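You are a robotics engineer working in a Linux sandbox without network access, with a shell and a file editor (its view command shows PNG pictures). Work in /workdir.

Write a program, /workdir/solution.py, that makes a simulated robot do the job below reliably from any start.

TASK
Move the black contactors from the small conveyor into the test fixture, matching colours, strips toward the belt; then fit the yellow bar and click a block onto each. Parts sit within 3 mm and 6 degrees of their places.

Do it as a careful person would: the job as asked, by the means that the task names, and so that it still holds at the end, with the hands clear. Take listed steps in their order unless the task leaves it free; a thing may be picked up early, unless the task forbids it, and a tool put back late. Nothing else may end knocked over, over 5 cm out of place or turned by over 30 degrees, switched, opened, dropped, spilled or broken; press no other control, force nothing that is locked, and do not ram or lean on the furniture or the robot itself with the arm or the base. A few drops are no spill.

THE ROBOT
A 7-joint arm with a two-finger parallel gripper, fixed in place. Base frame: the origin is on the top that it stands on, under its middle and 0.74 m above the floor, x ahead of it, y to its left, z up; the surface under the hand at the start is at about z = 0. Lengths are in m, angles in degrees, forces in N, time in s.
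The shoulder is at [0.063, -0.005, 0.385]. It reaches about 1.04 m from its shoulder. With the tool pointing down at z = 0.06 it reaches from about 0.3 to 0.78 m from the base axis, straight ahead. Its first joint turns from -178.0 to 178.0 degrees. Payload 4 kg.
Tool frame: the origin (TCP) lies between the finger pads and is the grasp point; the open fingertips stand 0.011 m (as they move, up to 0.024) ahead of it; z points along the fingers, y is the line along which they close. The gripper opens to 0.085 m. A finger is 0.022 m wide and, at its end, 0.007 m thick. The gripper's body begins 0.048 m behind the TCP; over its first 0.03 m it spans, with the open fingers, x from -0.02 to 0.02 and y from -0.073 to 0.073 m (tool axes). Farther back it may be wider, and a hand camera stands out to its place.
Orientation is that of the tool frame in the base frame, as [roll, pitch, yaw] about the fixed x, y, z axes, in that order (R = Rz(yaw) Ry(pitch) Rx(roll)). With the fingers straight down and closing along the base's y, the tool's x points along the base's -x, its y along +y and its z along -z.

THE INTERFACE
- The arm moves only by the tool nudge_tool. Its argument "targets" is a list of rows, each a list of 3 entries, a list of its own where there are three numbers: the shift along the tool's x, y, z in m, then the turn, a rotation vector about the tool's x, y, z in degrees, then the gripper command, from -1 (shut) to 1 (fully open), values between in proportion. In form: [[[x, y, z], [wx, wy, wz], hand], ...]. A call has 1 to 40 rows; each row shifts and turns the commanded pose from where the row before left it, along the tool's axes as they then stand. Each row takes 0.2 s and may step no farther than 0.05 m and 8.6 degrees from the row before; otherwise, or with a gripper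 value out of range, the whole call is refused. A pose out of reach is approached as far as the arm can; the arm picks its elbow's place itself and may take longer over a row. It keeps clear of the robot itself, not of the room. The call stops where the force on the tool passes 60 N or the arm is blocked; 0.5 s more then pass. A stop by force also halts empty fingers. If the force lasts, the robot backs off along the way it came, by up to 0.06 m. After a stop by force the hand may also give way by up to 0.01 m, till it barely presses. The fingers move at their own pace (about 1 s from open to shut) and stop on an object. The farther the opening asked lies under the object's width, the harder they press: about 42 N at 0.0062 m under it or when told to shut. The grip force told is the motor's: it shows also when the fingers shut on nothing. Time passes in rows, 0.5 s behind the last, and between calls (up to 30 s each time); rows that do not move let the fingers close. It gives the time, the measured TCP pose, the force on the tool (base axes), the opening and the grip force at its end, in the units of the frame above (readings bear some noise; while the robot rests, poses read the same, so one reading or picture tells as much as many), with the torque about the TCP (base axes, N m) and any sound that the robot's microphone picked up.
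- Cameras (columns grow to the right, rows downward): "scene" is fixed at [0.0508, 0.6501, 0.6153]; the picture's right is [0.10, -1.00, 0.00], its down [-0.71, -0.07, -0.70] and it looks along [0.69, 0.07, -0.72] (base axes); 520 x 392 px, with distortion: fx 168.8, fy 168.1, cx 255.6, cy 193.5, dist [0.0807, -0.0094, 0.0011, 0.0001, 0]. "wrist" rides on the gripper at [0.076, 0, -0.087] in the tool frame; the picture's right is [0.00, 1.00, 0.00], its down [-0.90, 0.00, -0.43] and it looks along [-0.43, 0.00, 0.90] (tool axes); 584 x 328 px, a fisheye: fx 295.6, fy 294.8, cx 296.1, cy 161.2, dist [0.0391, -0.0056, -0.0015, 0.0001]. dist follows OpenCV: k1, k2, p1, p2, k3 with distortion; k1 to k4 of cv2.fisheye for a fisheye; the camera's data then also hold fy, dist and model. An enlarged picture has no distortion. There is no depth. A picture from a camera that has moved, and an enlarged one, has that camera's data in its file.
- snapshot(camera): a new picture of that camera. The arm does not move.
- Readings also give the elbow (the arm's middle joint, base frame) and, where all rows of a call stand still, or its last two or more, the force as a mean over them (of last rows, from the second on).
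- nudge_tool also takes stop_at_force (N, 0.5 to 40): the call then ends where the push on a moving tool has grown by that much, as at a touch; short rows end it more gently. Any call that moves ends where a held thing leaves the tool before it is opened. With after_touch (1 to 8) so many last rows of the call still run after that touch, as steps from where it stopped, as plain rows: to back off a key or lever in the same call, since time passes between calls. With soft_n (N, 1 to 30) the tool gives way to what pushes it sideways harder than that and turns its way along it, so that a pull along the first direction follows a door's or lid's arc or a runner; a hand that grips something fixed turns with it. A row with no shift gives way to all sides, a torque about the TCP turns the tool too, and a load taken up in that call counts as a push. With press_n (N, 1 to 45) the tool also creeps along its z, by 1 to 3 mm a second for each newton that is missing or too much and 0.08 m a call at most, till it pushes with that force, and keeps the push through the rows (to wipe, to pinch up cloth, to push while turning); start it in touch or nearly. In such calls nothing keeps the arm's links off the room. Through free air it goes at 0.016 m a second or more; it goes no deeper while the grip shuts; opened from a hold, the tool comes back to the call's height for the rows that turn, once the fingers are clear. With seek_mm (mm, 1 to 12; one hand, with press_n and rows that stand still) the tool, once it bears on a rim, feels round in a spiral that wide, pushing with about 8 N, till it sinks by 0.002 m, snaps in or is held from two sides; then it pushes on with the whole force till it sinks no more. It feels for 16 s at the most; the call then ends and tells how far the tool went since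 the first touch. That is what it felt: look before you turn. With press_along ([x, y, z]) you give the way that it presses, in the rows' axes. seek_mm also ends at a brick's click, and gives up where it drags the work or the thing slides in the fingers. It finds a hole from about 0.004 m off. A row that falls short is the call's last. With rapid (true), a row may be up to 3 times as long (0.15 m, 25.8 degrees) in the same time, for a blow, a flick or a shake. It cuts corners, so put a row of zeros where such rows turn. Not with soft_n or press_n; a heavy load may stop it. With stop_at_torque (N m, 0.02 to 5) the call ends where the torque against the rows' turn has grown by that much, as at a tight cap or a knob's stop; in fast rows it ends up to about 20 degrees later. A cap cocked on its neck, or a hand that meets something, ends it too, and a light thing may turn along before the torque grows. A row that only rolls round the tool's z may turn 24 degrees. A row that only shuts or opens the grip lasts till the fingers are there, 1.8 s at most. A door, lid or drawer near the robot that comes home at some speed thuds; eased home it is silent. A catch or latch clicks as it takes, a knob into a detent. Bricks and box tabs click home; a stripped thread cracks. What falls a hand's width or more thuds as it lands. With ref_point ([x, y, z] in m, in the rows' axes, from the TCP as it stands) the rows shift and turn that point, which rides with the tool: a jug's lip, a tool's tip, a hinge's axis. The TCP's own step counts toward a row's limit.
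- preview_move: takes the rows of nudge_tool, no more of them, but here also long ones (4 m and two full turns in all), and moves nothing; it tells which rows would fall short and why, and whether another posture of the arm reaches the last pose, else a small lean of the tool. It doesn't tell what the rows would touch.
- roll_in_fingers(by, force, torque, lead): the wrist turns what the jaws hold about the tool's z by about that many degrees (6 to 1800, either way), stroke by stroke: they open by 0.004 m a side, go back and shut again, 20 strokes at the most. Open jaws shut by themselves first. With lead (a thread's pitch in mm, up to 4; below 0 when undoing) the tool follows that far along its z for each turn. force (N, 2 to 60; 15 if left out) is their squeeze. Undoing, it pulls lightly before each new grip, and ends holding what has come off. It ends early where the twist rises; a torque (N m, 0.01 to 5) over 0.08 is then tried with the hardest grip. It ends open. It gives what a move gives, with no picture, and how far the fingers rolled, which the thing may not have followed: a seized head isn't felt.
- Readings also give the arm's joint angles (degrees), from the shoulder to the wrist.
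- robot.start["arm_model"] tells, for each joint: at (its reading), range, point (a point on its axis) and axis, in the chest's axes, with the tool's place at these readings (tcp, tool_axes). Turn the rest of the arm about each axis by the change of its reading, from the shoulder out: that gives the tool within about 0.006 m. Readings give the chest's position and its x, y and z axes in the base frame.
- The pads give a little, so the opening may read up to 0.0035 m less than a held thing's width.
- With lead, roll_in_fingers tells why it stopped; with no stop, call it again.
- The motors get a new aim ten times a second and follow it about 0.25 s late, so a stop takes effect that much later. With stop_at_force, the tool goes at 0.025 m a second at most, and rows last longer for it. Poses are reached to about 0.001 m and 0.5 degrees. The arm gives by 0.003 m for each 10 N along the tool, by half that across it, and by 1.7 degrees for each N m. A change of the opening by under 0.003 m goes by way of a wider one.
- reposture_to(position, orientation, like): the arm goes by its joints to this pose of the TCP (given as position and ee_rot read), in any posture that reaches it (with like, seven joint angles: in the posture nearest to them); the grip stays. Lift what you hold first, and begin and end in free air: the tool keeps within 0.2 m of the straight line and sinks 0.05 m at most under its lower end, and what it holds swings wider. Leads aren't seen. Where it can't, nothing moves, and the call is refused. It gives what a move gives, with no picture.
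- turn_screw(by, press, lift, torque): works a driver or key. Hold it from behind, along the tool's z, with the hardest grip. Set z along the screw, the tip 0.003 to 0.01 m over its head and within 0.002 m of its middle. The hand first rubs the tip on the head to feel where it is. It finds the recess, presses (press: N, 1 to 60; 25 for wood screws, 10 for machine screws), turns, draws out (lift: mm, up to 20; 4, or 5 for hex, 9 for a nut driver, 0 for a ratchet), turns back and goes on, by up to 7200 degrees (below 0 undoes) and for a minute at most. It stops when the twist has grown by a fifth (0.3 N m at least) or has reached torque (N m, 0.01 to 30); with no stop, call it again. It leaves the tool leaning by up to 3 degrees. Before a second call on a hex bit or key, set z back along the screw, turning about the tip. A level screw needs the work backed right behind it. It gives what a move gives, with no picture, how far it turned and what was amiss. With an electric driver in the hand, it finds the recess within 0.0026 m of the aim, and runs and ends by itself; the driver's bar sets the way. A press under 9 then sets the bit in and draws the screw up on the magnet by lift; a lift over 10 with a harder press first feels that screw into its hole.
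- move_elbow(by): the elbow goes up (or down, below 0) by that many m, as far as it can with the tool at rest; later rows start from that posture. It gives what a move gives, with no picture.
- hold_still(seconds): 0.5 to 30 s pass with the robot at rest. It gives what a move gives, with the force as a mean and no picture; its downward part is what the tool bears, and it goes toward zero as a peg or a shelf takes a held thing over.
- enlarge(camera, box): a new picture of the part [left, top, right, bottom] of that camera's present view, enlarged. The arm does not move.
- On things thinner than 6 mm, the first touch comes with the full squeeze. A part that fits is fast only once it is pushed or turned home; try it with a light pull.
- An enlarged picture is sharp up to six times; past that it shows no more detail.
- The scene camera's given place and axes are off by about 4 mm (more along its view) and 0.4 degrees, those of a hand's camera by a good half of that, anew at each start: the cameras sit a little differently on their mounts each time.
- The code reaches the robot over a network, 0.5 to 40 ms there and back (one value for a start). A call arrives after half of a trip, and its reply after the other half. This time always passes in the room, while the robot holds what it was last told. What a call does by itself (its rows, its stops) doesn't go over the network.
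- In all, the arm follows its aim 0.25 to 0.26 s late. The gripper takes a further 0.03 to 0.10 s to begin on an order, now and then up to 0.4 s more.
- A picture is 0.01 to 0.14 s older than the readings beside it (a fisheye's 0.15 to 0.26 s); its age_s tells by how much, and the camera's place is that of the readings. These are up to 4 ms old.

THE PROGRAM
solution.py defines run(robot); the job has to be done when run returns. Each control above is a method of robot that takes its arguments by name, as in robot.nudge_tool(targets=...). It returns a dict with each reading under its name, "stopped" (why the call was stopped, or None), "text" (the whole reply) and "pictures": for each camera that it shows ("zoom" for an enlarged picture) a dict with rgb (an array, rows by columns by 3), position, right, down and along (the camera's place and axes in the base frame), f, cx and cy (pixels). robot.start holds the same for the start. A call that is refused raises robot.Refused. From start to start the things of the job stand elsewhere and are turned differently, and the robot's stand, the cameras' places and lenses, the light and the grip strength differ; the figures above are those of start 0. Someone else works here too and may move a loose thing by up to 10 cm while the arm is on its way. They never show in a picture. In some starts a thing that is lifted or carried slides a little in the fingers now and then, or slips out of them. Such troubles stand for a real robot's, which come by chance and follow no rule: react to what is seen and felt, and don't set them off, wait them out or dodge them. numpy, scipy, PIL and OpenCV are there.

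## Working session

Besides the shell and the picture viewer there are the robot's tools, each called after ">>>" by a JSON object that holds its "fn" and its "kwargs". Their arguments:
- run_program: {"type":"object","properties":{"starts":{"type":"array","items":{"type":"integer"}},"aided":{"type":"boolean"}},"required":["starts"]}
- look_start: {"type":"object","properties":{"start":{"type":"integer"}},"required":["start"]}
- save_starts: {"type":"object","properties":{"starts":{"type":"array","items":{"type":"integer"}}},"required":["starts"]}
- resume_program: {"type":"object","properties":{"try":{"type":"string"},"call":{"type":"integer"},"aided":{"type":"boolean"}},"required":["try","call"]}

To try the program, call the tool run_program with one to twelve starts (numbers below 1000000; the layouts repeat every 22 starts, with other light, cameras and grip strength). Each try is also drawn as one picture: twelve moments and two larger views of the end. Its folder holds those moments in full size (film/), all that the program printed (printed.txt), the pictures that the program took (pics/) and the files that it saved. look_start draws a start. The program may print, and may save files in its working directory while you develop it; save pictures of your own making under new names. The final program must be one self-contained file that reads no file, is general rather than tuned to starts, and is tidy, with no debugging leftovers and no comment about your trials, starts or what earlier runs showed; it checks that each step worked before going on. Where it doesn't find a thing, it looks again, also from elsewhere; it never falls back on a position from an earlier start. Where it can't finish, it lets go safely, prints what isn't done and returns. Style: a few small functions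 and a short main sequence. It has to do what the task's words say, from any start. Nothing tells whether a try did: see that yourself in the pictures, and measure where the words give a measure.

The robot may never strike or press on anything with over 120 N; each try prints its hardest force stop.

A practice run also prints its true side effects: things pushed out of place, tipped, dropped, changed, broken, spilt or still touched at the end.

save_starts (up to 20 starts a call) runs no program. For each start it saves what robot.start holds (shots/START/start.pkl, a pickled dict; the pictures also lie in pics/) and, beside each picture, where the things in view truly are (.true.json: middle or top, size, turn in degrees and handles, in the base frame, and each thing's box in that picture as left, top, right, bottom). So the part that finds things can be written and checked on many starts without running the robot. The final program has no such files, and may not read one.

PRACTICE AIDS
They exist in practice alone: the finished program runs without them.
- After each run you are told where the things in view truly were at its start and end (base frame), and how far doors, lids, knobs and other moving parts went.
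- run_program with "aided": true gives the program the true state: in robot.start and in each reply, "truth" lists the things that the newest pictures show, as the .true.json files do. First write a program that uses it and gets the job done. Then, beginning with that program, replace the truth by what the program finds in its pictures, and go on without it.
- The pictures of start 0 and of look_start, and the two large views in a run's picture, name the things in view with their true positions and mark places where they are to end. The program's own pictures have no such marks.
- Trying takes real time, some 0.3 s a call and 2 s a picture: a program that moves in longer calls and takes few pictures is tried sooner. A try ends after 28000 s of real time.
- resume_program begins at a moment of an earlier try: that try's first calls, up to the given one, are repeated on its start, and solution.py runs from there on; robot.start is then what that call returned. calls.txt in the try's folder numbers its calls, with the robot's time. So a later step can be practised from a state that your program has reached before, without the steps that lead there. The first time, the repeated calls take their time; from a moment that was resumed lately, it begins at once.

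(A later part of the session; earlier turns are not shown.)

```bash
cd /workdir; ls; ls dev dev/src; cat dev/tidy.sh; wc -l dev/src/*; python3 dev/rec.py 024_start44 024_start54 | head -80
```

```text
__pycache__
dev
pics
runs
shots
solution.py
start0
dev:
D.py
S.py
a.png
b.png
brief.sh
build.sh
c.png
cache_c_021_start10_192.pkl
cache_c_021_start10_341.pkl
cache_c_021_start11_153.pkl
cache_c_021_start11_254.pkl
cache_c_021_start12_065.pkl
cache_c_021_start12_146.pkl
cache_c_021_start12_158.pkl
cache_c_021_start12_241.pkl
cache_c_021_start12_260.pkl
cache_c_021_start13_346.pkl
cache_c_021_start14_119.pkl
cache_c_021_start14_219.pkl
cache_c_021_start14_261.pkl
cache_c_021_start14_306.pkl
cache_c_021_start4_072.pkl
cache_c_021_start4_179.pkl
cache_c_021_start4_245.pkl
cache_c_022_start32_123.pkl
cache_c_022_start32_149.pkl
cache_c_022_start32_155.pkl
cache_c_022_start32_161.pkl
cache_c_022_start32_215.pkl
cache_c_022_start32_238.pkl
cache_c_022_start32_244.pkl
cache_c_022_start32_279.pkl
cache_c_022_start32_497.pkl
cache_c_022_start35_218.pkl
cache_far0.pkl
cache_far1.pkl
cache_far10.pkl
cache_far11.pkl
cache_far12.pkl
cache_far13.pkl
cache_far14.pkl
cache_far15.pkl
cache_far16.pkl
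cache_far17.pkl
cache_far18.pkl
cache_far19.pkl
cache_far2.pkl
cache_far20.pkl
cache_far3.pkl
cache_far4.pkl
cache_far5.pkl
cache_far6.pkl
cache_far7.pkl
cache_far8.pkl
cache_far9.pkl
cache_near0.pkl
cache_near1.pkl
cache_near10.pkl
cache_near11.pkl
cache_near12.pkl
cache_near13.pkl
cache_near14.pkl
cache_near15.pkl
cache_near16.pkl
cache_near17.pkl
cache_near18.pkl
cache_near19.pkl
cache_near2.pkl
cache_near20.pkl
cache_near3.pkl
cache_near4.pkl
cache_near5.pkl
cache_near6.pkl
cache_near7.pkl
cache_near8.pkl
cache_near9.pkl
drops.py
e1.py
e2.py
ed.py
exp.sh
geo.py
lib0.py
lib1.py
m.py
m0.npy
m_scene0.png
m_scene1.png
m_wrist0.png
m_wrist1.png
mont.py
qstat.py
rec.py
rec.sh
solution_015.py
src
src_v019
src_v023
t1.py
t10.py
t11.py
t12.py
t13.py
t14.py
t15.py
t16.py
t17.py
t18.py
t19.py
t2.py
t20.py
t21.py
t22.py
t23.py
t24.py
t25.py
t3.py
t30.py
t31.py
t32.py
t33.py
t34.py
t35.py
t36.py
t37.py
t38.py
t39.py
t4.py
t40.py
t41.py
t42.py
t43.py
t44.py
t45.py
t46.py
t47.py
t5.py
t6.py
t7.py
t8.py
t9.py
tidy.sh

dev/src:
a_geometry.py
b_shapes.py
c_vision.py
d_arm.py
e_cell.py
f_survey.py
g_skills.py
h_main.py
z_dev.py
#!/bin/bash
# final build: no harness, no logging
cd /workdir; python3 - <<'Q'
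import glob,re
s='\n'.join(open(f).read() for f in sorted(glob.glob('dev/src/[a-y]_*.py')))
s=s.replace("    for quality, part in matches[:2]:\n        log(","    log(")
s=''.join(l for l in s.splitlines(True) if not l.lstrip().startswith('log('))
s=re.sub(r'\n+(# -{20,})',r'\n\n\n\1',s)
assert 'log(' not in s.replace('np.log(','')
open('solution.py','w').write(s)
Q
python3 -m py_compile solution.py && wc -l solution.py; python3 -m pyflakes solution.py 2>/dev/null
   72 dev/src/a_geometry.py
  221 dev/src/b_shapes.py
  293 dev/src/c_vision.py
  106 dev/src/d_arm.py
   79 dev/src/e_cell.py
  186 dev/src/f_survey.py
  193 dev/src/g_skills.py
  102 dev/src/h_main.py
  121 dev/src/z_dev.py
 1373 total
== 024_start44
c168 !! the fingers did not get hold of a block 
   c171 refine block 0.10  [ 13.8 -56.9 -0.3] dyaw 14.0 tilt 0/0.0
   true [(auxi [-51 -251 12] 0)]
   c180 [-78 -208 58] 3 F q0.55 g16 d2 t0/2.0
   c186 [-51 -251 14] 3 N q0.65 g16 d1 t0/0.6
   c186 plan block cost 30 w28/40 lean 5>5 to <-0.0 -70.0 67.0 gap 27.80
== 024_start54
c162 !! the fingers did not get hold of a block 
   c165 refine block 0.05  [-41.2 13.7 -0.3] dyaw -16.9 tilt 0/0.0
   true [(auxi [9 -268 12] 0)]
   c183 [-71 -261 58] 3 F q0.58 g40 d1 t0/1.4
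   c189 [9 -268 12] 3 N q0.65 g39 d1 t0/0.8
   c189 plan block cost 1 w36/48 lean 1>0 to <-0.0 -140.0 67.0 gap 35.70
```

```bash
cd /workdir; bash dev/tidy.sh; sed -n 1,420p solution.py
```

```text
1242 solution.py
"""Loads the contactors from the belt into the test fixture, fits the clamping bar and clicks on the blocks.

Lengths are in mm and angles in degrees; poses are 4 x 4 matrices in the base frame.
"""
import contextlib
import copy
import functools
import itertools
from dataclasses import dataclass

import cv2
import numpy as np
from scipy.optimize import linear_sum_assignment
from scipy.spatial.transform import Rotation

inv = np.linalg.inv
norm = np.linalg.norm


class Trouble(Exception):
    """A step did not work."""


# ---------------------------------------------------------------- poses

def shift(x=0.0, y=0.0, z=0.0):
    pose = np.eye(4)
    pose[:3, 3] = x, y, z
    return pose


def turn(x=0.0, y=0.0, z=0.0):
    pose = np.eye(4)
    pose[:3, :3] = cv2.Rodrigues(np.radians([x, y, z]))[0]
    return pose


def rotvec(pose):
    return Rotation.from_matrix(pose[:3, :3]).as_rotvec(degrees=True)


def apply(pose, points):
    return np.asarray(points, float) @ pose[:3, :3].T + pose[:3, 3]


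def nudged(pose, step):
    """The pose after a shift and a turn (six numbers) in its own axes."""
    return pose @ shift(*step[:3]) @ turn(*step[3:])


def tilt(pose):
    """How far the z axis of a pose is from straight up."""
    return np.degrees(np.arccos(np.clip(pose[2, 2], -1, 1)))


def apart(first, second, points):
    """How far the points move at most from one pose to the other."""
    return norm(apply(first, points) - apply(second, points), axis=1).max()


def grid(*spans):
    """Every combination of one value from each span, as rows."""
    return np.stack(np.meshgrid(*spans, indexing="ij"), axis=-1).reshape(-1, len(spans)).astype(float)


def bearing(vector):
    return np.degrees(np.arctan2(vector[1], vector[0]))


def wrap(angle):
    return (angle + 180) % 360 - 180


# ---------------------------------------------------------------- shapes

# How a colour ranks in each picture channel: brightness, redness, blueness, and red or blue.
COLOURS = {"black": (0, 0, 0, 0), "grey": (1, 0, 0, 0), "bench": (2, 0, 0, 0), "white": (3, 0, 0, 0),
           "red": (1, 9, 0, 0), "blue": (1, 0, 9, 0), "yellow": (1, 0, -9, 0), "label": (1, 0, 0, 9)}


def box(x, y, z, colour, disc=False):
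    """A box from its three ranges, where a single number spans from minus to plus."""
    ranges = [(-r, r) if np.isscalar(r) else sorted(r) for r in (x, y, z)]
    return *np.transpose(ranges), COLOURS[colour], disc


def spot(x, y, z, radius, colour):
    """A round mark or hole on a face that looks up."""
    return box((x - radius, x + radius), (y - radius, y + radius), (z - 0.1, z + 0.05), colour, disc=True)


class Shape:
    """A rigid body made of coloured boxes."""

    def __init__(self, *boxes):
        self.low, self.high, self.colour, self.disc = (np.array(column) for column in zip(*boxes))
        self.centres, self.halves = (self.high + self.low) / 2, (self.high - self.low) / 2
        self.corners = grid(*zip(self.low.min(0), self.high.max(0)))
        self.middle = self.corners.mean(0)
        self.radius = norm(self.corners[0] - self.middle)

    def distance(self, points):
        """How far each point is from the body; negative inside it."""
        over = np.abs(points[:, None] - self.centres) - self.halves
        return (norm(np.maximum(over, 0), axis=2) + np.minimum(over.max(2), 0)).min(1)

    def cast(self, eye, points):
        """Where the rays from the eye to the points first meet the body (1 at the point), and its colour there."""
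        rays = (points - eye)[:, None] + 1e-9
        ends = (self.low - eye) / rays, (self.high - eye) / rays
        enter, leave = np.minimum(*ends).max(2), np.maximum(*ends).min(2)
        hit = (enter < leave) & (enter > 0)
        if self.disc.any():
            offsets = eye + enter[:, self.disc, None] * rays - self.centres[self.disc]
            hit[:, self.disc] &= norm(offsets[..., :2], axis=2) < self.halves[self.disc, 0]
        enter = np.where(hit, enter, np.inf)
        return enter.min(1), self.colour[enter.argmin(1)]

    def edges(self):
        """Points on the body's outer edges, and the edges' directions there."""
        points, directions = [], []
        for centre, half, disc in zip(self.centres, self.halves, self.disc):
            if disc:
                angles = np.arange(14) * np.pi / 7
                ring = np.c_[np.cos(angles), np.sin(angles), 0 * angles]
                points += list(centre + half * (ring + [0, 0, 1]))
                directions += list(np.cross([0, 0, 1], ring))
                continue
            for axis in np.flatnonzero(half > 1.5):
                count = int(np.clip(half[axis] / 1.3, 4, 60))
                spans = [[-1, 1] if size > 0.5 else [0] for size in half]
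                spans[axis] = np.linspace(-1, 1, count + 2)[1:-1]
                for place in itertools.product(*spans):
                    points.append(centre + half * place)
                    directions.append(np.eye(3)[axis])
        points, directions = np.array(points), np.array(directions)
        outer = self.distance(points) > -0.2
        return points[outer], directions[outer]

    def sketch(self):
        """The same body with fewer edge points, and of a long one only those round its middle."""
        sketch, near = copy.copy(self), norm(self.edges[0] - self.middle, axis=1) < 50
        sketch.edges, sketch.radius = [column[near][::3] for column in self.edges], min(self.radius, 50)
        return sketch

    def skin(self):
        """Points spread over the body's surface, for judging its clearance."""
        points = []
        for centre, half in zip(self.centres, self.halves):
            if half.min() > 0.5:
                spacing = np.clip(1.2 * half.min(), 6, 16)
                spread = grid(*(np.linspace(-1, 1, 2 + int(2 * size / spacing)) for size in half))
                points += list(centre + half * spread[np.abs(spread).max(1) == 1])
        return np.array(points)


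@dataclass(eq=False)
class Thing:
    shape: Shape
    pose: np.ndarray

    @property
    def middle(self):
        return apply(self.pose, self.shape.middle)


class Part(Thing):
    def __init__(self, kind, pose):
        super().__init__(kind.shape, pose)
        self.kind, self.in_doubt = kind, False

    def moved(self, pose):
        """How far the part's corners are from where they would be in another pose."""
        return min(apart(self.pose @ turn(z=spin), pose, self.shape.corners) for spin in self.kind.turns)

    def sits_in(self, seat):
        return self.kind is seat.kind and self.moved(seat.pose) < 5


def gap(thing, others):
    """How far a thing is from the nearest of the others; negative if it overlaps one."""
    points = apply(thing.pose, np.r_[thing.shape.skin, thing.shape.centres])
    return min(other.shape.distance(apply(inv(other.pose), points)).min() for other in others)


def clearance(points, things):
    """How far each point is from the bench and from the things; exact up to 20 mm."""
    gaps = points[:, 2].copy()
    for thing in things:
        local = apply(inv(thing.pose), points)
        near = (np.abs(local - thing.shape.middle) < thing.shape.corners[-1] - thing.shape.middle + 20).all(1)
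        if near.any():
            gaps[near] = np.minimum(gaps[near], thing.shape.distance(local[near]))
    return gaps


# The parts stand on their origin, with y along the fixture's row and x toward the belt once they are in place.

@dataclass
class Grip:
    """A way to close the fingers on a part."""
    closing: float  # their turn about the part's z axis
    width: float  # the part's width between them
    pivot: float  # the height at which the pads bear
    depth: float  # how far the fingertips go beyond that
    cost: float = 0


@dataclass(eq=False)
class Kind:
    name: str
    shape: Shape
    grips: tuple
    faces: tuple  # the turns from upright that lay it on another face
    turns: tuple  # the turns about z that leave it the same
    lookalike: float  # a turn about z that could be mistaken for none
    good: float  # the share of matching edges from which it counts as seen
    hover: float  # from how high over its seat it is lowered in


def contactor(colour, *extras):
    return Shape(box(28.9, 22.4, (0, 12), "black"), box(28.5, 22, (12, 44), "black"), box(14.9, 22, (44, 56.8), "black"),
                 box(5, 7, (56.8, 61), "grey"), box((15.6, 28.4), 22.1, (44, 46.4), colour),
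                 box((-15.2, -15), 19, (47, 55.5), "white"),
                 *(spot(-22.3, y, 44, 3.1, "black") for y in (-16.5, -5.5, 5.5, 16.5)), *extras)


SIDES = (turn(y=90), turn(y=-90), turn(x=90), turn(x=-90))
CONTACTOR = dict(grips=(Grip(90, 58, 32, 12), Grip(0, 45, 32, 12, cost=26)), faces=SIDES,
                 turns=(0,), lookalike=180, good=0.6, hover=16)
RED = Kind("red contactor", contactor("red"), **CONTACTOR)
BLUE = Kind("blue contactor", contactor("blue", box((17, 27), 9, (46.3, 52.7), "blue")), **CONTACTOR)
BLOCK = Kind("block", Shape(
    box(13.75, 17.75, (0, 24), "grey"), box(2.4, 5, (24, 24.6), "white"), box(5.5, 7.5, 0.1, "black"),
    *(spot(x, y, 24, 3.2, "black") for x in (-8.8, 8.8) for y in (-8.8, 8.8)),
    *(box((13.65 * s, 13.85 * s), (5.5 * t, 12.5 * t), (10, 16), "black") for s in (-1, 1) for t in (-1, 1))),
    grips=(Grip(0, 36, 16, 8), Grip(90, 28, 16, 8, cost=16), Grip(0, 36, 12, 2, cost=30), Grip(90, 28, 12, 2, cost=46)),
    faces=(*SIDES, turn(x=180)), turns=(0, 180), lookalike=90, good=0.47, hover=10)
BAR = Kind("bar", Shape(
    box(5.4, 179, (0, 9.9), "yellow"), box(5.5, 19.7, (9.9, 24.8), "black"),
    *(box(9.9, (179 * s, 201 * s), (0, 9.9), "yellow") for s in (-1, 1))),
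    grips=(Grip(90, 12, 21, 5), Grip(0, 40, 21.5, 1, cost=200)), faces=SIDES[:2],
    turns=(0, 180), lookalike=0, good=0.65, hover=30)

# The fixture's frame lies on the bench under its middle pocket.
POCKETS = (-140, -70, 0, 70, 140)
FLOOR, BELT = 10, 60
BAR_SEAT = shift(-22.2, 0, 55)
BLOCK_SEAT = shift(z=57)


def markings(y):
    return [box((-53.45, -40), (y - 22.15, y + 22.15), (FLOOR, FLOOR + 0.2), "label"),
            box((-51.3, -42), (y - 12.2, y + 12.2), (FLOOR + 0.2, FLOOR + 0.4), "white"),
            *(spot(18.1, y + side, FLOOR - 0.2, 1.9, "yellow") for side in (-11.1, 11.1))]


def rims(y):
    return [*(box((30 * s, 37.9 * s), (y - 31.35, y + 31.35), (FLOOR, 22), "white") for s in (-1, 1)),
            *(box(30, (y + 23.5 * s, y + 31.35 * s), (FLOOR, 22), "white") for s in (-1, 1))]


ROW = Shape(*(piece for y in POCKETS for piece in markings(y)[:2] + rims(y)))
MARKINGS = Shape(*(mark for y in POCKETS for mark in markings(y)))
FIXTURE = Shape(box((-54.5, 41.3), 208, (0, FLOOR - 0.3), "grey"), *(rim for y in POCKETS for rim in rims(y)),
                *(box((-22.2 - r, -22.2 + r), (y - r, y + r), z, "white")
                  for y in (-190.4, 190.4) for r, z in ((8, (FLOOR, 55)), (3, (55, 76)))))
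CONVEYOR = Shape(box((88, 174), (-276, 300), (0, 54), "white"), box((96, 166), (-274, 300), (54, BELT), "black"),
                 box((88, 96), (-243, 300), (54, 66), "white"), box((166, 174), (-243, 300), (54, 66), "white"),
                 box((86, 175), (-252, -243), (54, 86), "white"), box((174, 186), (-240, -226), (54, 78), "black"),
                 box((78, 182), (250, 400), (0, 150), "white"), box((198, 420), 235, (0, 110), "bench"))
LEAFLET, LEAFLET_POSE = Shape(box((0, 60), 235, (0, 340), "bench")), shift(198, 0, 110) @ turn(y=35)
STAND = Shape(box((-90, 121), (-130, 222), (68, 101), "black"), box((-90, 121), 110, (0, 68), "grey"),
              box((5, 115), 55, (101, 440), "white"), box((-75, 5), (130, 210), (101, 900), "black"))


def fingertip(opening):
    """How far the fingertips stand ahead of the TCP."""
    return np.sqrt(57.15 ** 2 - (opening / 2 - 5.5) ** 2) - 32.5


@functools.lru_cache(None)
def hand(opening):
    tip, pad = fingertip(opening), opening / 2
    fingers = [box(x, (side * pad, side * (pad + thick)), (tip - back, tip - front), "black")
               for side in (-1, 1) for x, thick, back, front in ((11, 7, 38, 0), (14, 14, 42, 18), (14, 23, 46, 32), (20, 31, 70, 43))]
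    return Shape(*fingers, box(20, max(pad + 31, 64), (-100, -48), "black"), box(38, 42, (-150, -62), "black"),
                 box((38, 102), 25, (-130, -72), "black"), box((-66, -38), 28, (-130, -76), "black"),
                 box((-46, 95), 46, (-310, -140), "white"))


# ---------------------------------------------------------------- vision

CONTRAST = np.array([0.25, 0.35, 0.25, 0.3])  # a step that counts as a full edge, for each channel
SECTORS = 16  # how many directions of edges are told apart
# How freely a fit may shift and turn a part: one that stands on something, one between the fingers, any other.
RESTING, GRIPPED, FREE = (30, 30, 0.02, 0.02, 0.02, 20), (10, 1, 10, 0.3, 10, 0.5), (10,) * 6


class View:
    """A picture of the hand camera, split into the channels of COLOURS."""

    def __init__(self, picture, pose, hand):
        self.lens, self.pose, self.hand = picture, pose, hand
        rgb = picture["rgb"].astype(np.float32)
        bright = rgb[rgb.sum(2) >= np.median(rgb.sum(2))] + 1
        rgb = cv2.GaussianBlur(rgb / np.median(bright / bright.mean(1, keepdims=True), axis=0), (0, 0), 0.7)
        level = rgb.mean(2) + 0.25 * np.percentile(rgb, 90)
        redness = (rgb[..., 0] - rgb[..., 1:].mean(2)) / level
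        blueness = (rgb[..., 2] - rgb[..., :2].mean(2)) / level
        self.channels = (np.dstack([np.log(level), redness, blueness, np.maximum(redness, blueness)]) / CONTRAST).astype(np.float32)

    def project(self, points):
        return project(self.lens, apply(inv(self.pose), points))

    def contains(self, points):
        pixels = self.project(points)
        return np.all((pixels > 2) & (pixels < np.array(self.channels.shape[1::-1]) - 3), axis=-1)

    def outline(self, thing, others):
        """The part of a thing's outline that is in the picture."""
        edges = outline(thing, self.pose[:3, 3], [self.hand, *others])
        return [column[self.contains(edges[0])] for column in edges]

    def sample(self, points):
        """The channels where a grid of points appears."""
        if not len(points):
            return np.zeros((*points.shape[:2], 4))
        return cv2.remap(self.channels, self.project(points).astype(np.float32), None, cv2.INTER_LINEAR,
                         borderMode=cv2.BORDER_REPLICATE)

    def edge_maps(self, points, spread):
        """Gives a function that maps, over a grid of points, how clearly an edge of some channel and direction
        shows within a spread of each."""
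        pixels = self.project(points).astype(np.float32)
        size = (2 * int(spread * self.lens["f"] / norm(points.mean((0, 1)) - self.pose[:3, 3])) + 1,) * 2
        disc = cv2.getStructuringElement(cv2.MORPH_ELLIPSE, size)
        down, right = np.gradient(cv2.GaussianBlur(self.channels, (0, 0), 0.8), axis=(0, 1))
        strength, angle = np.clip((np.hypot(right, down) - 0.04) / 0.12, 0, 1), np.arctan2(down, right)
        layers = [strength * np.clip((np.cos(angle - 2 * np.pi * sector / SECTORS) - 0.88) / 0.08, 0, 1)
                  for sector in range(SECTORS)]
        layers = np.array([cv2.blur(cv2.dilate(cv2.blur(layer, (2, 2)), disc), size) for layer in layers])

        @functools.lru_cache(None)
        def edge_map(channel, sector, signed):
            edges = layers[..., channel]
            rising, falling = edges[sector], edges[sector - SECTORS // 2]
            shown = np.maximum(rising, 0.5 * falling * (channel == 0)) if signed else 0.7 * np.maximum(rising, falling)
            return cv2.remap((50 * (shown - edges.mean(0))).astype(np.int16), pixels, None, cv2.INTER_NEAREST)
        return edge_map


def project(lens, points):
    """The pixels of points that are given in the camera's frame."""
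    across = norm(points[..., :2], axis=-1, keepdims=True) + 1e-9
    angle = np.minimum(np.arctan2(across, points[..., 2:]), 1.5)
    if lens.get("model") == "fisheye":
        radius = angle * np.polyval([*lens["dist"][::-1], 1], angle ** 2)
    else:
        radius = np.tan(angle)
    return points[..., :2] / across * radius * [lens["f"], lens.get("fy", lens["f"])] + [lens["cx"], lens["cy"]]


def cast(eye, points, things):
    """Where the rays from the eye to the points first meet a thing (1 at the point), and its colour there."""
    depth, colour = np.full(len(points), np.inf), np.tile(COLOURS["bench"], (len(points), 1))
    rays = (points - eye) / norm(points - eye, axis=1, keepdims=True)
    for thing in things:
        near = np.flatnonzero(norm(np.cross(thing.middle - eye, rays), axis=1) < thing.shape.radius)
        if len(near):
            local = inv(thing.pose)
            hit, shade = thing.shape.cast(apply(local, eye), apply(local, points[near]))
            first = hit < depth[near]
            depth[near[first]], colour[near[first]] = hit[first], shade[first]
    return depth, colour


def outline(thing, eye, others):
    """The edge points of a thing that the eye sees: each with the way across the edge, the channel that
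    shows it and the sign of the step in that channel (0 between faces of one colour)."""
    points, directions = thing.shape.edges
    points = apply(thing.pose, points)
    shown = (1 - cast(eye, points, [thing, *others])[0]) * norm(points - eye, axis=1) < 1
    points, across = points[shown], np.cross(directions[shown] @ thing.pose[:3, :3].T, points[shown] - eye)
    across /= norm(across, axis=1, keepdims=True) + 1e-9
    ahead, behind = (cast(eye, points + side * across, [thing, *others])[1] for side in (0.7, -0.7))
    channel = np.abs(ahead - behind).argmax(1)
    return points, across, channel, np.sign(ahead - behind)[np.arange(len(points)), channel]


def search(shape, view, centre, radius, attitudes, cell, count=1, seen_with=(), clear_of=()):
    """Slides a shape, in each attitude, over the bench round a centre. Gives the poses that match best.

    Some things may be named that are in the picture with it at the centre, and some that leave it no room."""
    half, border = int(radius / cell), int(shape.radius / cell) + 8
    steps = cell * np.arange(-half - border, half + border + 1)
    eye = view.pose[:3, 3]

    @functools.lru_cache(None)
    def plane(z):
        points = grid(centre[0] + steps, centre[1] + steps, [z]).reshape(len(steps), -1, 3)
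        return cv2.split(cv2.GaussianBlur(view.sample(points), (0, 0), 0.6))

    def window(point, z, channel):
        i, j = np.clip(np.round((point[:2] - centre[:2]) / cell).astype(int) + border, 0, 2 * border)
        return plane(z)[channel][i:i + 2 * half + 1, j:j + 2 * half + 1]

    best, choice = np.zeros((2 * half + 1,) * 2), np.zeros((2 * half + 1,) * 2, int)
    for index, attitude in enumerate(attitudes):
        points, across, channels, signs = outline(Thing(shape, shift(*centre[:2]) @ attitude), eye, seen_with)
        chosen = np.flatnonzero(signs)
        chosen = chosen[::1 + len(chosen) // 160]
        score = np.zeros(best.shape, np.float32)
        for i in chosen:
            z = 5 * round(points[i, 2] / 5)
            point = points[i] + (eye - points[i]) * (z - points[i, 2]) / (eye[2] - points[i, 2])
            side = 1.5 * cell * signs[i] * across[i] / (norm(across[i, :2]) + 1e-9)
```

```bash
cd /workdir; sed -n 420,830p solution.py
```

```text
            side = 1.5 * cell * signs[i] * across[i] / (norm(across[i, :2]) + 1e-9)
            score += np.clip(window(point + side, z, channels[i]) - window(point - side, z, channels[i]), -1, 1)
        score /= len(chosen) + 20
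        choice[score > best], best = index, np.maximum(score, best)
    offsets = cell * (np.indices(best.shape).reshape(2, -1).T - half)
    middles = np.c_[centre[:2] + offsets, np.full(best.size, apply(attitudes[0], shape.middle)[2])]
    best[clearance(middles, clear_of).reshape(best.shape) < 4] = 0
    matches = []
    for _ in range(count):
        i, j = np.unravel_index(best.argmax(), best.shape)
        place = shift(centre[0] + cell * (i - half), centre[1] + cell * (j - half))
        matches.append(place @ attitudes[choice[i, j]])
        cv2.circle(best, (int(j), int(i)), int(min(22, radius / 3) / cell), -1, -1)
    return matches


def search_space(shape, views, centre, reach, attitudes, clear_of):
    """Slides a shape, in each attitude, through the space within a reach (x, y, z) of a centre, as several views
    show it. Gives each attitude's best pose in each tile of that space, the best of them first."""
    cell = min(3, shape.radius / 13) * np.array([1, 1, 2])
    half, border = (reach / cell).astype(int), (shape.radius / cell).astype(int) + [5, 5, 1]
    space = centre + cell * grid(*(range(-count, count + 1) for count in half + border))
    size, inner = 2 * (half + border) + 1, 2 * half + 1
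    layers = space.reshape(*size, 3).transpose(2, 0, 1, 3)
    maps = [view.edge_maps(layers.reshape(-1, size[1], 3), cell[0]) for view in views]

    def window(volume, start):
        (x, y, z), (far_x, far_y, far_z) = start, start + inner
        return volume.reshape(*layers.shape[:3], -1)[z:far_z, x:far_x, y:far_y]

    places, matches = window(layers, border).reshape(-1, 3), []
    free = clearance(places, clear_of) > 0.3 * np.ptp(shape.corners, axis=0).min()
    tiling = np.round((places - centre)[:, :2] / 60) @ [1, 100]
    tiles = [np.flatnonzero(free & (tiling == number)) for number in np.unique(tiling[free])]
    for attitude in attitudes:
        centred, score, weight = attitude @ shift(*-shape.middle), np.zeros((*inner[[2, 0, 1]], 1), np.int16), 0
        for view, edge_map in zip(views, maps):
            eye = view.pose[:3, 3]
            points, across, channels, signs = outline(Thing(shape, shift(*centre) @ centred), eye, [])
            level = centre[2] + cell[2] * np.round((points[:, 2:] - centre[2]) / cell[2])
            levelled = points + (eye - points) * (level - points[:, 2:]) / (eye[2] - points[:, 2:])
            starts = np.clip(np.round((levelled - centre) / cell).astype(int) + border, 0, 2 * border)
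            rise = view.project(points + np.where(signs, signs, 1)[:, None] * across) - view.project(points)
            sectors = np.round(np.arctan2(rise[:, 1], rise[:, 0]) / (2 * np.pi) * SECTORS).astype(int) % SECTORS
            for start, *edge in zip(starts, channels, sectors, signs != 0):
                score += window(edge_map(*edge), start)
            weight += 20 + np.where(signs, 1, 0.7).sum()
        for best in (tile[score.ravel()[tile].argmax()] for tile in tiles):
            matches.append((score.flat[best] / weight, shift(*places[best]) @ centred))
    return [pose for _, pose in sorted(matches, key=lambda match: -match[0])]


def search_near(thing, views, others, pivot, turns, slides, width):
    """Tries a thing in some turns about a pivot and some slides along its axes, looking that far to both sides
    of the edges. Gives each turn's best pose, the best of them first."""
    slides, matches = apply(pivot, slides) - pivot[:3, 3], []
    for rotation in turns:
        turned, evidence = Thing(thing.shape, pivot @ rotation @ inv(pivot) @ thing.pose), []
        for view in views:
            points, across, channels, signs = view.outline(turned, others)
            ahead, behind = (view.sample((points + side * across)[:, None] + slides)[np.arange(len(points)), :, channels]
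                             for side in (width, -width))
            change = np.clip(ahead - behind, -1, 1)
            evidence += list(np.where(signs[:, None], signs[:, None] * change, 0.4 * np.abs(change)))
        score = sum(evidence, np.zeros(len(slides))) / (len(evidence) + 60 * len(views))
        matches.append((score.max(), shift(*slides[score.argmax()]) @ turned.pose))
    return [pose for _, pose in sorted(matches, key=lambda match: -match[0])]


def measure(thing, view, others, reach):
    """Looks across each visible edge point for the real edge. Gives the points, the ways across,
    how far off the edge lies, how clear it is, and how much it tells: most where its own colour ends, least within one."""
    points, across, channels, signs = view.outline(thing, others)
    pixel = norm(points - view.pose[:3, 3], axis=1, keepdims=True) / view.lens["f"]
    offsets = np.maximum(reach, 2 * pixel) * np.linspace(-1, 1, 41)
    rows = np.arange(len(points))
    ahead, behind = (view.sample(points[:, None] + (offsets + side * np.maximum(0.4, 1.2 * pixel))[..., None] * across[:, None])
                     [rows, :, channels] for side in (1, -1))
    steps = np.where(signs[:, None], signs[:, None] * (ahead - behind), np.abs(ahead - behind))
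    peak = (steps * (1 - 0.3 * np.linspace(-1, 1, 41) ** 2)).argmax(1)
    strength = np.clip(1.5 * steps[rows, peak] - 0.15, 0, 1) * (peak % 40 > 0)
    coloured = (channels > 0) & thing.shape.colour.any(0)[channels]
    return points, across, offsets[rows, peak], strength, np.select([signs == 0, coloured], [0.5, 2.5], 1)


def leverage(points, across, frame):
    """How a shift and a turn in the axes of a frame carry the points across their edges."""
    across = across @ frame[:3, :3]
    return np.c_[across, np.radians(np.cross(apply(inv(frame), points), across))]


def solve(levers, offsets, weights, slack, moved):
    """The step that best explains the offsets, heedless of stray ones, when the whole move keeps within its slack."""
    stiffness = np.diag(1 / np.square(slack))
    step = np.zeros(len(slack))
    for scale in (4, 2, 1, 0.5, 0.3):
        weighted = levers.T * weights / (1 + ((offsets - levers @ step) / scale) ** 2)
        step = np.linalg.solve(weighted @ levers + stiffness, weighted @ offsets - stiffness @ moved)
    return step


def matching(thing, views, others):
    """The share of a thing's edges that show in the views where they should."""
    readings = [measure(thing, view, others, 1) for view in views]
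    _, _, offsets, strength, weights = (np.concatenate(column) for column in zip(*readings))
    tolerance = max(0.8, 1.2 * norm(thing.middle - views[0].pose[:3, 3]) / views[0].lens["f"])
    return np.sum(weights * strength * (np.abs(offsets) < tolerance)) / (weights.sum() + 30 * len(views))


def fit(thing, views, others, slack=RESTING, frame=None, reaches=(3.5, 2.5, 1.5, 1)):
    """Moves a thing onto its edges in the views, looking ever less far for them. Gives how well it then matches."""
    frame = shift(*thing.middle) if frame is None else frame
    carried, moved = inv(frame) @ thing.pose, np.zeros(6)
    for reach in reaches:
        readings = [measure(thing, view, others, reach) for view in views]
        points, across, offsets, strength, weights = (np.concatenate(column) for column in zip(*readings))
        step = solve(leverage(points, across, frame), offsets, strength * np.minimum(weights, 1) ** 2, slack, moved)
        frame, moved = nudged(frame, step), moved + step
        thing.pose = frame @ carried
    return matching(thing, views, others)


def best_fit(shape, poses, views, others, *options):
    """Fits a shape from each of the poses. Gives the best match and its pose."""
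    things = [Thing(shape, pose) for pose in poses]
    qualities = [fit(thing, views, others, *options) for thing in things]
    return max(qualities), things[np.argmax(qualities)].pose


def climb(thing, views, others):
    """Fits a thing whose pose is only roughly known, by steps toward an ever better match. Gives what fit gives."""
    quality, slides = matching(thing, views, others), 1.5 * grid(*[range(-3, 4)] * 3)
    for angle in (12, 6):
        turns = [turn(*axis) for axis in angle * np.r_[np.zeros((1, 3)), np.eye(3), -np.eye(3)]]
        for _ in range(4):
            poses = search_near(Thing(thing.shape.sketch, thing.pose), views, others, shift(*thing.middle), turns, slides, 1)
            better, pose = best_fit(thing.shape, poses[:2], views, others, FREE, None, (2, 1.5, 1))
            if better < quality + 0.01:
                break
            quality, thing.pose = better, pose
    return quality


def calibrate(fixture, views):
    """Refines the fixture's pose together with how the camera sits on the hand. Gives how well the worst view
    then matches, the pose, and the camera's correction."""
    slack, moved, mount = (*RESTING, 3, 3, 3, 0.4, 0.4, 0.4), np.zeros(12), np.eye(4)
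    seen = [best_fit(MARKINGS, search(MARKINGS, view, fixture[:3, 3], 16, headings(0.5, 4, bearing(fixture[:, 0])), 1),
                     [view], [Thing(FIXTURE, fixture)])[1] for view in views]
    for reach in (2, 2, 1.5, 1, 0.7, 0.7):
        readings = []
        for view, pose in zip(views, seen):
            points, across, offsets, strength, weights = measure(Thing(MARKINGS, pose), view, [Thing(FIXTURE, pose)], reach)
            offsets += np.sum(across * (points - apply(fixture @ inv(pose), points)), axis=1)
            levers = np.c_[leverage(points, across, fixture), -leverage(points, across, view.pose)]
            readings.append((levers, offsets, 10 * strength * (weights >= 1)))
        step = solve(*(np.concatenate(column) for column in zip(*readings)), slack, moved)
        fixture, mount, moved = nudged(fixture, step[:6]), nudged(mount, step[6:]), moved + step
        for view in views:
            view.pose = nudged(view.pose, step[6:])
        seen = [fixture] * len(views)
    return min(matching(Thing(MARKINGS, fixture), [view], [Thing(FIXTURE, fixture)]) for view in views), fixture, mount


def headings(step, span=360, around=0):
    return [turn(z=around + angle) for angle in np.arange(-span / 2, span / 2, step)]


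# ---------------------------------------------------------------- arm

SHOULDER, WRIST = np.array([60, 0, 385]), 309.5
DOWN = turn(x=180)
OPEN = 85


def posture(pose):
    """A tool pose in the arm's terms: the wrist's bearing and radius, the TCP's height, two leans and the twist."""
    wrist = apply(pose, [0, 0, -WRIST]) - SHOULDER
    local = turn(z=-bearing(wrist)) @ pose
    lean = np.array([local[1, 2], -local[0, 2]])
    lean *= tilt(local @ DOWN) / (norm(lean) + 1e-9)
    return np.array([bearing(wrist), norm(wrist[:2]), pose[2, 3], *lean, bearing((turn(*-lean) @ local)[:, 0])])


def tool_pose(azimuth, radius, height, lean_x, lean_y, twist):
    attitude = turn(z=azimuth) @ turn(lean_x, lean_y) @ turn(z=twist) @ DOWN
    wrist = apply(shift(*SHOULDER) @ turn(z=azimuth), [radius, 0, 0])
    return shift(*(wrist + WRIST * attitude[:3, 2])[:2], height) @ attitude


def sweep(start, end):
    """The tool poses on the way from one posture to another, a row apart."""
    first, last = tool_pose(*start), tool_pose(*end)
    arc = np.radians(abs(end[0] - start[0])) * max(start[1], end[1])
    count = int(max(norm(last[:3, 3] - first[:3, 3]) / 30, arc / 30, np.abs(end - start)[[0, 3, 4, 5]].sum() / 8)) + 1
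    return [tool_pose(*step) for step in np.linspace(start, end, count + 1)[1:]]


def strain(pose):
    """How near a tool pose takes the arm to its limits; infinite beyond them."""
    stretch, twist = norm(apply(pose, [0, 0, -WRIST]) - SHOULDER), abs(posture(pose)[5])
    if not 255 < stretch < 720 or twist > 170:
        return np.inf
    return max(0, stretch - 690, 285 - stretch) + max(0, twist - 120) / 3


class Arm:
    """Moves the tool, works the fingers and takes pictures."""

    def __init__(self, robot):
        self.robot, self.opening = robot, OPEN
        self.holds = None  # the gap between the fingers while they hold a part
        self.earlier = None  # where the tool was shortly before a part was missed from the fingers
        self.heard = ""
        self.read(robot.start)
        self.lens = robot.start["pictures"]["wrist"]
        camera = shift(*1000 * np.asarray(self.lens["position"]))
        camera[:3, :3] = Rotation.from_matrix(np.c_[self.lens["right"], self.lens["down"], self.lens["along"]]).as_matrix()
        self.camera = inv(self.pose) @ camera

    def read(self, reply):
        self.reading, self.gap, self.pose = reply, 1000 * reply["finger_gap"], shift(*1000 * np.asarray(reply["position"]))
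        self.pose[:3, :3] = Rotation.from_euler("xyz", reply["ee_rot"], degrees=True).as_matrix()
        self.heard += str(reply.get("heard") or "")

    def follow(self, path, rest=4, **options):
        """Runs through the poses and comes to rest. Tells whether that went through without a stop."""
        path = [self.pose, *path]
        steps = [inv(a) @ b for a, b in zip(path, path[1:])] + [np.eye(4)] * rest
        rows = [[(step[:3, 3] / 1000).tolist(), rotvec(step).tolist(), 2 * self.opening / OPEN - 1] for step in steps]
        for first in range(0, len(rows), 40):
            self.read(self.robot.nudge_tool(targets=rows[first:first + 40], **options))
            if self.holds and abs(self.gap - self.holds) > 4:
                reached = np.argmin([norm((pose - self.pose)[:3, 3]) for pose in path])
                self.holds, self.earlier = None, path[max(0, reached - 5)]
                raise Trouble("a part slipped out of the fingers")
            if self.reading["stopped"]:
                return False
        return True

    def move(self, goal, pace=20, **options):
        """Goes straight to a pose, by rows of at most that many mm."""
        start = self.pose
        step = np.r_[(inv(start) @ goal)[:3, 3], rotvec(inv(start) @ goal)]
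        count = int(max(norm(step[:3]) / pace, norm(step[3:]) / 5)) + 1
        return self.follow([nudged(start, step * (row + 1) / count) for row in range(count)], **options)

    def slide(self, way, pace=20, **options):
        """Shifts the tool by a vector in the base frame, which leaves its attitude exactly as it is."""
        return self.move(shift(*way) @ self.pose, pace, **options)

    def align(self, goal, radius):
        """Moves to a pose, and again while the tool is so turned that it matters at that distance from it."""
        for _ in range(5):
            if not self.move(goal) or radius * np.radians(norm(rotvec(inv(goal) @ self.pose))) < 0.9:
                return

    def grip(self, opening):
        self.opening = min(opening, OPEN)
        self.follow([], rest=2)

    def look(self, points=None):
        """Takes a picture with the hand camera, enlarged round the points if there are any."""
        if points is None:
            picture = self.robot.snapshot(camera="wrist")["pictures"]["wrist"]
        else:
            pixels = project(self.lens, apply(inv(self.pose @ self.camera), points))
            size = np.array(self.lens["rgb"].shape[1::-1])
            half = np.clip(np.ptp(pixels, axis=0) / 2 + 15, 50, size / 2)
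            middle = np.clip((pixels.min(0) + pixels.max(0)) / 2, half, size - half)
            frame = [int(edge) for edge in (*middle - half, *middle + half)]
            picture = self.robot.enlarge(camera="wrist", box=frame)["pictures"]["zoom"]
        return View(picture, self.pose @ self.camera, Thing(hand(round(self.gap)), self.pose))


# ---------------------------------------------------------------- workplace

MARGIN = 14  # the clearance kept on the way between places
BACK = 60  # how far back from a grasp the hand looks at the part


class Cell:
    """The arm and what is known of the things round it."""

    def __init__(self, robot):
        self.arm = Arm(robot)
        self.fixture = None
        self.fixed = [Thing(STAND, np.eye(4))]  # the furniture, and the parts that are fitted for good
        self.parts = []  # the other parts
        self.lost = []  # parts to search for, each where it was last
        self.held, self.in_hand = None, None  # the part that was taken up, and its pose in the tool's frame

    def set_fixture(self, pose):
        self.fixture = pose
        self.fixed[1:] = Thing(FIXTURE, pose), Thing(CONVEYOR, pose), Thing(LEAFLET, pose @ LEAFLET_POSE)

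    def others(self, part=None):
        return self.fixed + [other for other in self.parts if other is not part]

    def settle(self, part):
        """Notes that a part is fitted for good."""
        self.parts.remove(part)
        self.fixed.append(part)

    def lose(self, part):
        """Notes that a part is no longer where it was."""
        self.parts.remove(part)
        self.lost.append(part)

    def room(self, body, poses, part=None):
        """The least clearance of the points of a body in any of the poses, from everything but one part."""
        return min(clearance(apply(pose, body), self.others(part)).min() for pose in poses)

    def travel(self, goal):
        """Rises as far as needed, swings over to the goal and comes down to it."""
        arm = self.arm
        body = hand(round(arm.gap)).skin
        if self.held:
            body = np.vstack([body, apply(self.in_hand, self.held.shape.skin)])
        start, end = posture(arm.pose), posture(goal)
        roll = arm.reading["joint angles"][6]
        start[5] = roll + wrap(start[5] - roll)
        routes = []
        for height in max(start[2], end[2]) + np.arange(0, 200, 15):
            up, over = (np.r_[corner[:2], height, corner[3:]] for corner in (start, end))
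            room = self.room(body, [tool_pose(*up), *sweep(up, over)], self.held)
            routes.append((room, up, over))
            if room >= MARGIN:
                break
        room, up, over = max(routes, key=lambda route: route[0])
        if room < 3:
            raise Trouble("there is no free way for the hand")
        legs = sweep(start, up), sweep(up, over), sweep(over, end)
        if not arm.follow([pose for leg in legs for pose in (*leg, leg[-1])]):
            raise Trouble(f"the arm was stopped: {arm.reading['stopped']}")

    def view(self, target, distance, facing, points=None):
        """Looks down on a point from a distance, with the camera facing about the given bearing."""
        radial = turn(z=bearing(target - SHOULDER))
        options = []
        for lean, swing in itertools.product(range(-40, 41, 10), range(-60, 61, 15)):
            pose = (shift(*target) @ radial @ turn(y=lean) @ inv(radial) @ turn(z=facing + swing + 180)
                    @ DOWN @ shift(z=-distance))
            options.append((strain(pose) + abs(lean) + abs(swing), pose))
        for cost, pose in sorted(options, key=lambda option: option[0]):
            if cost < np.inf and self.room(hand(OPEN).skin, [pose]) > MARGIN:
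                self.travel(pose)
                return self.arm.look(points)
        raise Trouble("there is no place to look from")

    def view_station(self, x, y, z, distance, facing, points=None):
        """The same, for a point and a bearing in the fixture's frame."""
        return self.view(apply(self.fixture, [x, y, z]), distance, bearing(self.fixture[:, 0]) + facing, points)


# ---------------------------------------------------------------- survey

def scan(cell):
    """Pictures of the bench: first from where the arm stands, then from round its base."""
    yield cell.arm.look()
    here = posture(cell.arm.pose)[0]
    for azimuth in sorted(range(-80, 81, 32), key=lambda azimuth: abs(azimuth - here)):
        cell.travel(tool_pose(azimuth, 440, 340, 0, 0, 100 * np.sign(posture(cell.arm.pose)[5])))
        yield cell.arm.look()


def find_fixture(cell):
    """Finds the row of pockets, makes sure of it from above and measures it."""
    for view in scan(cell):
        below = view.pose[:3, 3] - 1.2 * view.pose[:3, 2] * view.pose[2, 3] / view.pose[2, 2]
        row = Thing(ROW, search(ROW, view, below, 340, headings(3, 180), 3)[0])
        if fit(row, [view], []) < 0.25 or not 350 < norm(row.middle[:2]) < 800:
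            continue
        across = bearing(row.pose[:, 0] * np.sign(row.pose[:3, 0] @ row.middle))
        view = cell.view(row.middle, 280, across)
        guesses = [search(ROW, view, row.middle, 220, headings(1, 8, across + side), 2)[0] for side in (0, 180)]
        quality, pose = max((best_fit(MARKINGS, [guess], [view], [Thing(FIXTURE, guess)]) for guess in guesses),
                            key=lambda match: match[0])
        if quality > 0.4:
            cell.set_fixture(pose)
            return
    raise Trouble("the fixture was not found")


def calibrate_on_fixture(cell):
    """Measures the fixture and the camera's mount from several sides. Gives a picture of the whole row."""
    for swing in (0, -20, 20):
        views = []
        for y, half, distance, facing in ((0, 170, 230, 0), (105, 70, 120, -30), (70, 90, 70, -180), (-70, 90, 70, -250),
                                          (-105, 70, 140, -110)):
            corners = apply(cell.fixture, grid((-55, 25), (y - half, y + half), [FLOOR]))
            views.append(cell.view_station(-25, y, FLOOR, distance, facing + swing, corners))
        quality, fixture, correction = calibrate(cell.fixture, views)
        if quality > 0.7:
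            cell.arm.camera = cell.arm.camera @ correction
            cell.set_fixture(fixture)
            return views[0]
    raise Trouble("the fixture could not be measured")


def read_pocket(view, pose):
    """The contactor that belongs in a pocket, by the colour of the label beside it."""
    ends = apply(pose, grid((-49, -46, -43), (-19, -16, 16, 19), [0]))
    _, redness, blueness, _ = view.sample(ends[None]).mean((0, 1))
    return Part(RED if redness > blueness else BLUE, pose)


def look_closely(cell, part):
    """An enlarged picture of a part, or of the middle of a long one."""
    return cell.arm.look(apply(part.pose, part.shape.corners.clip(-90, 90)))
```

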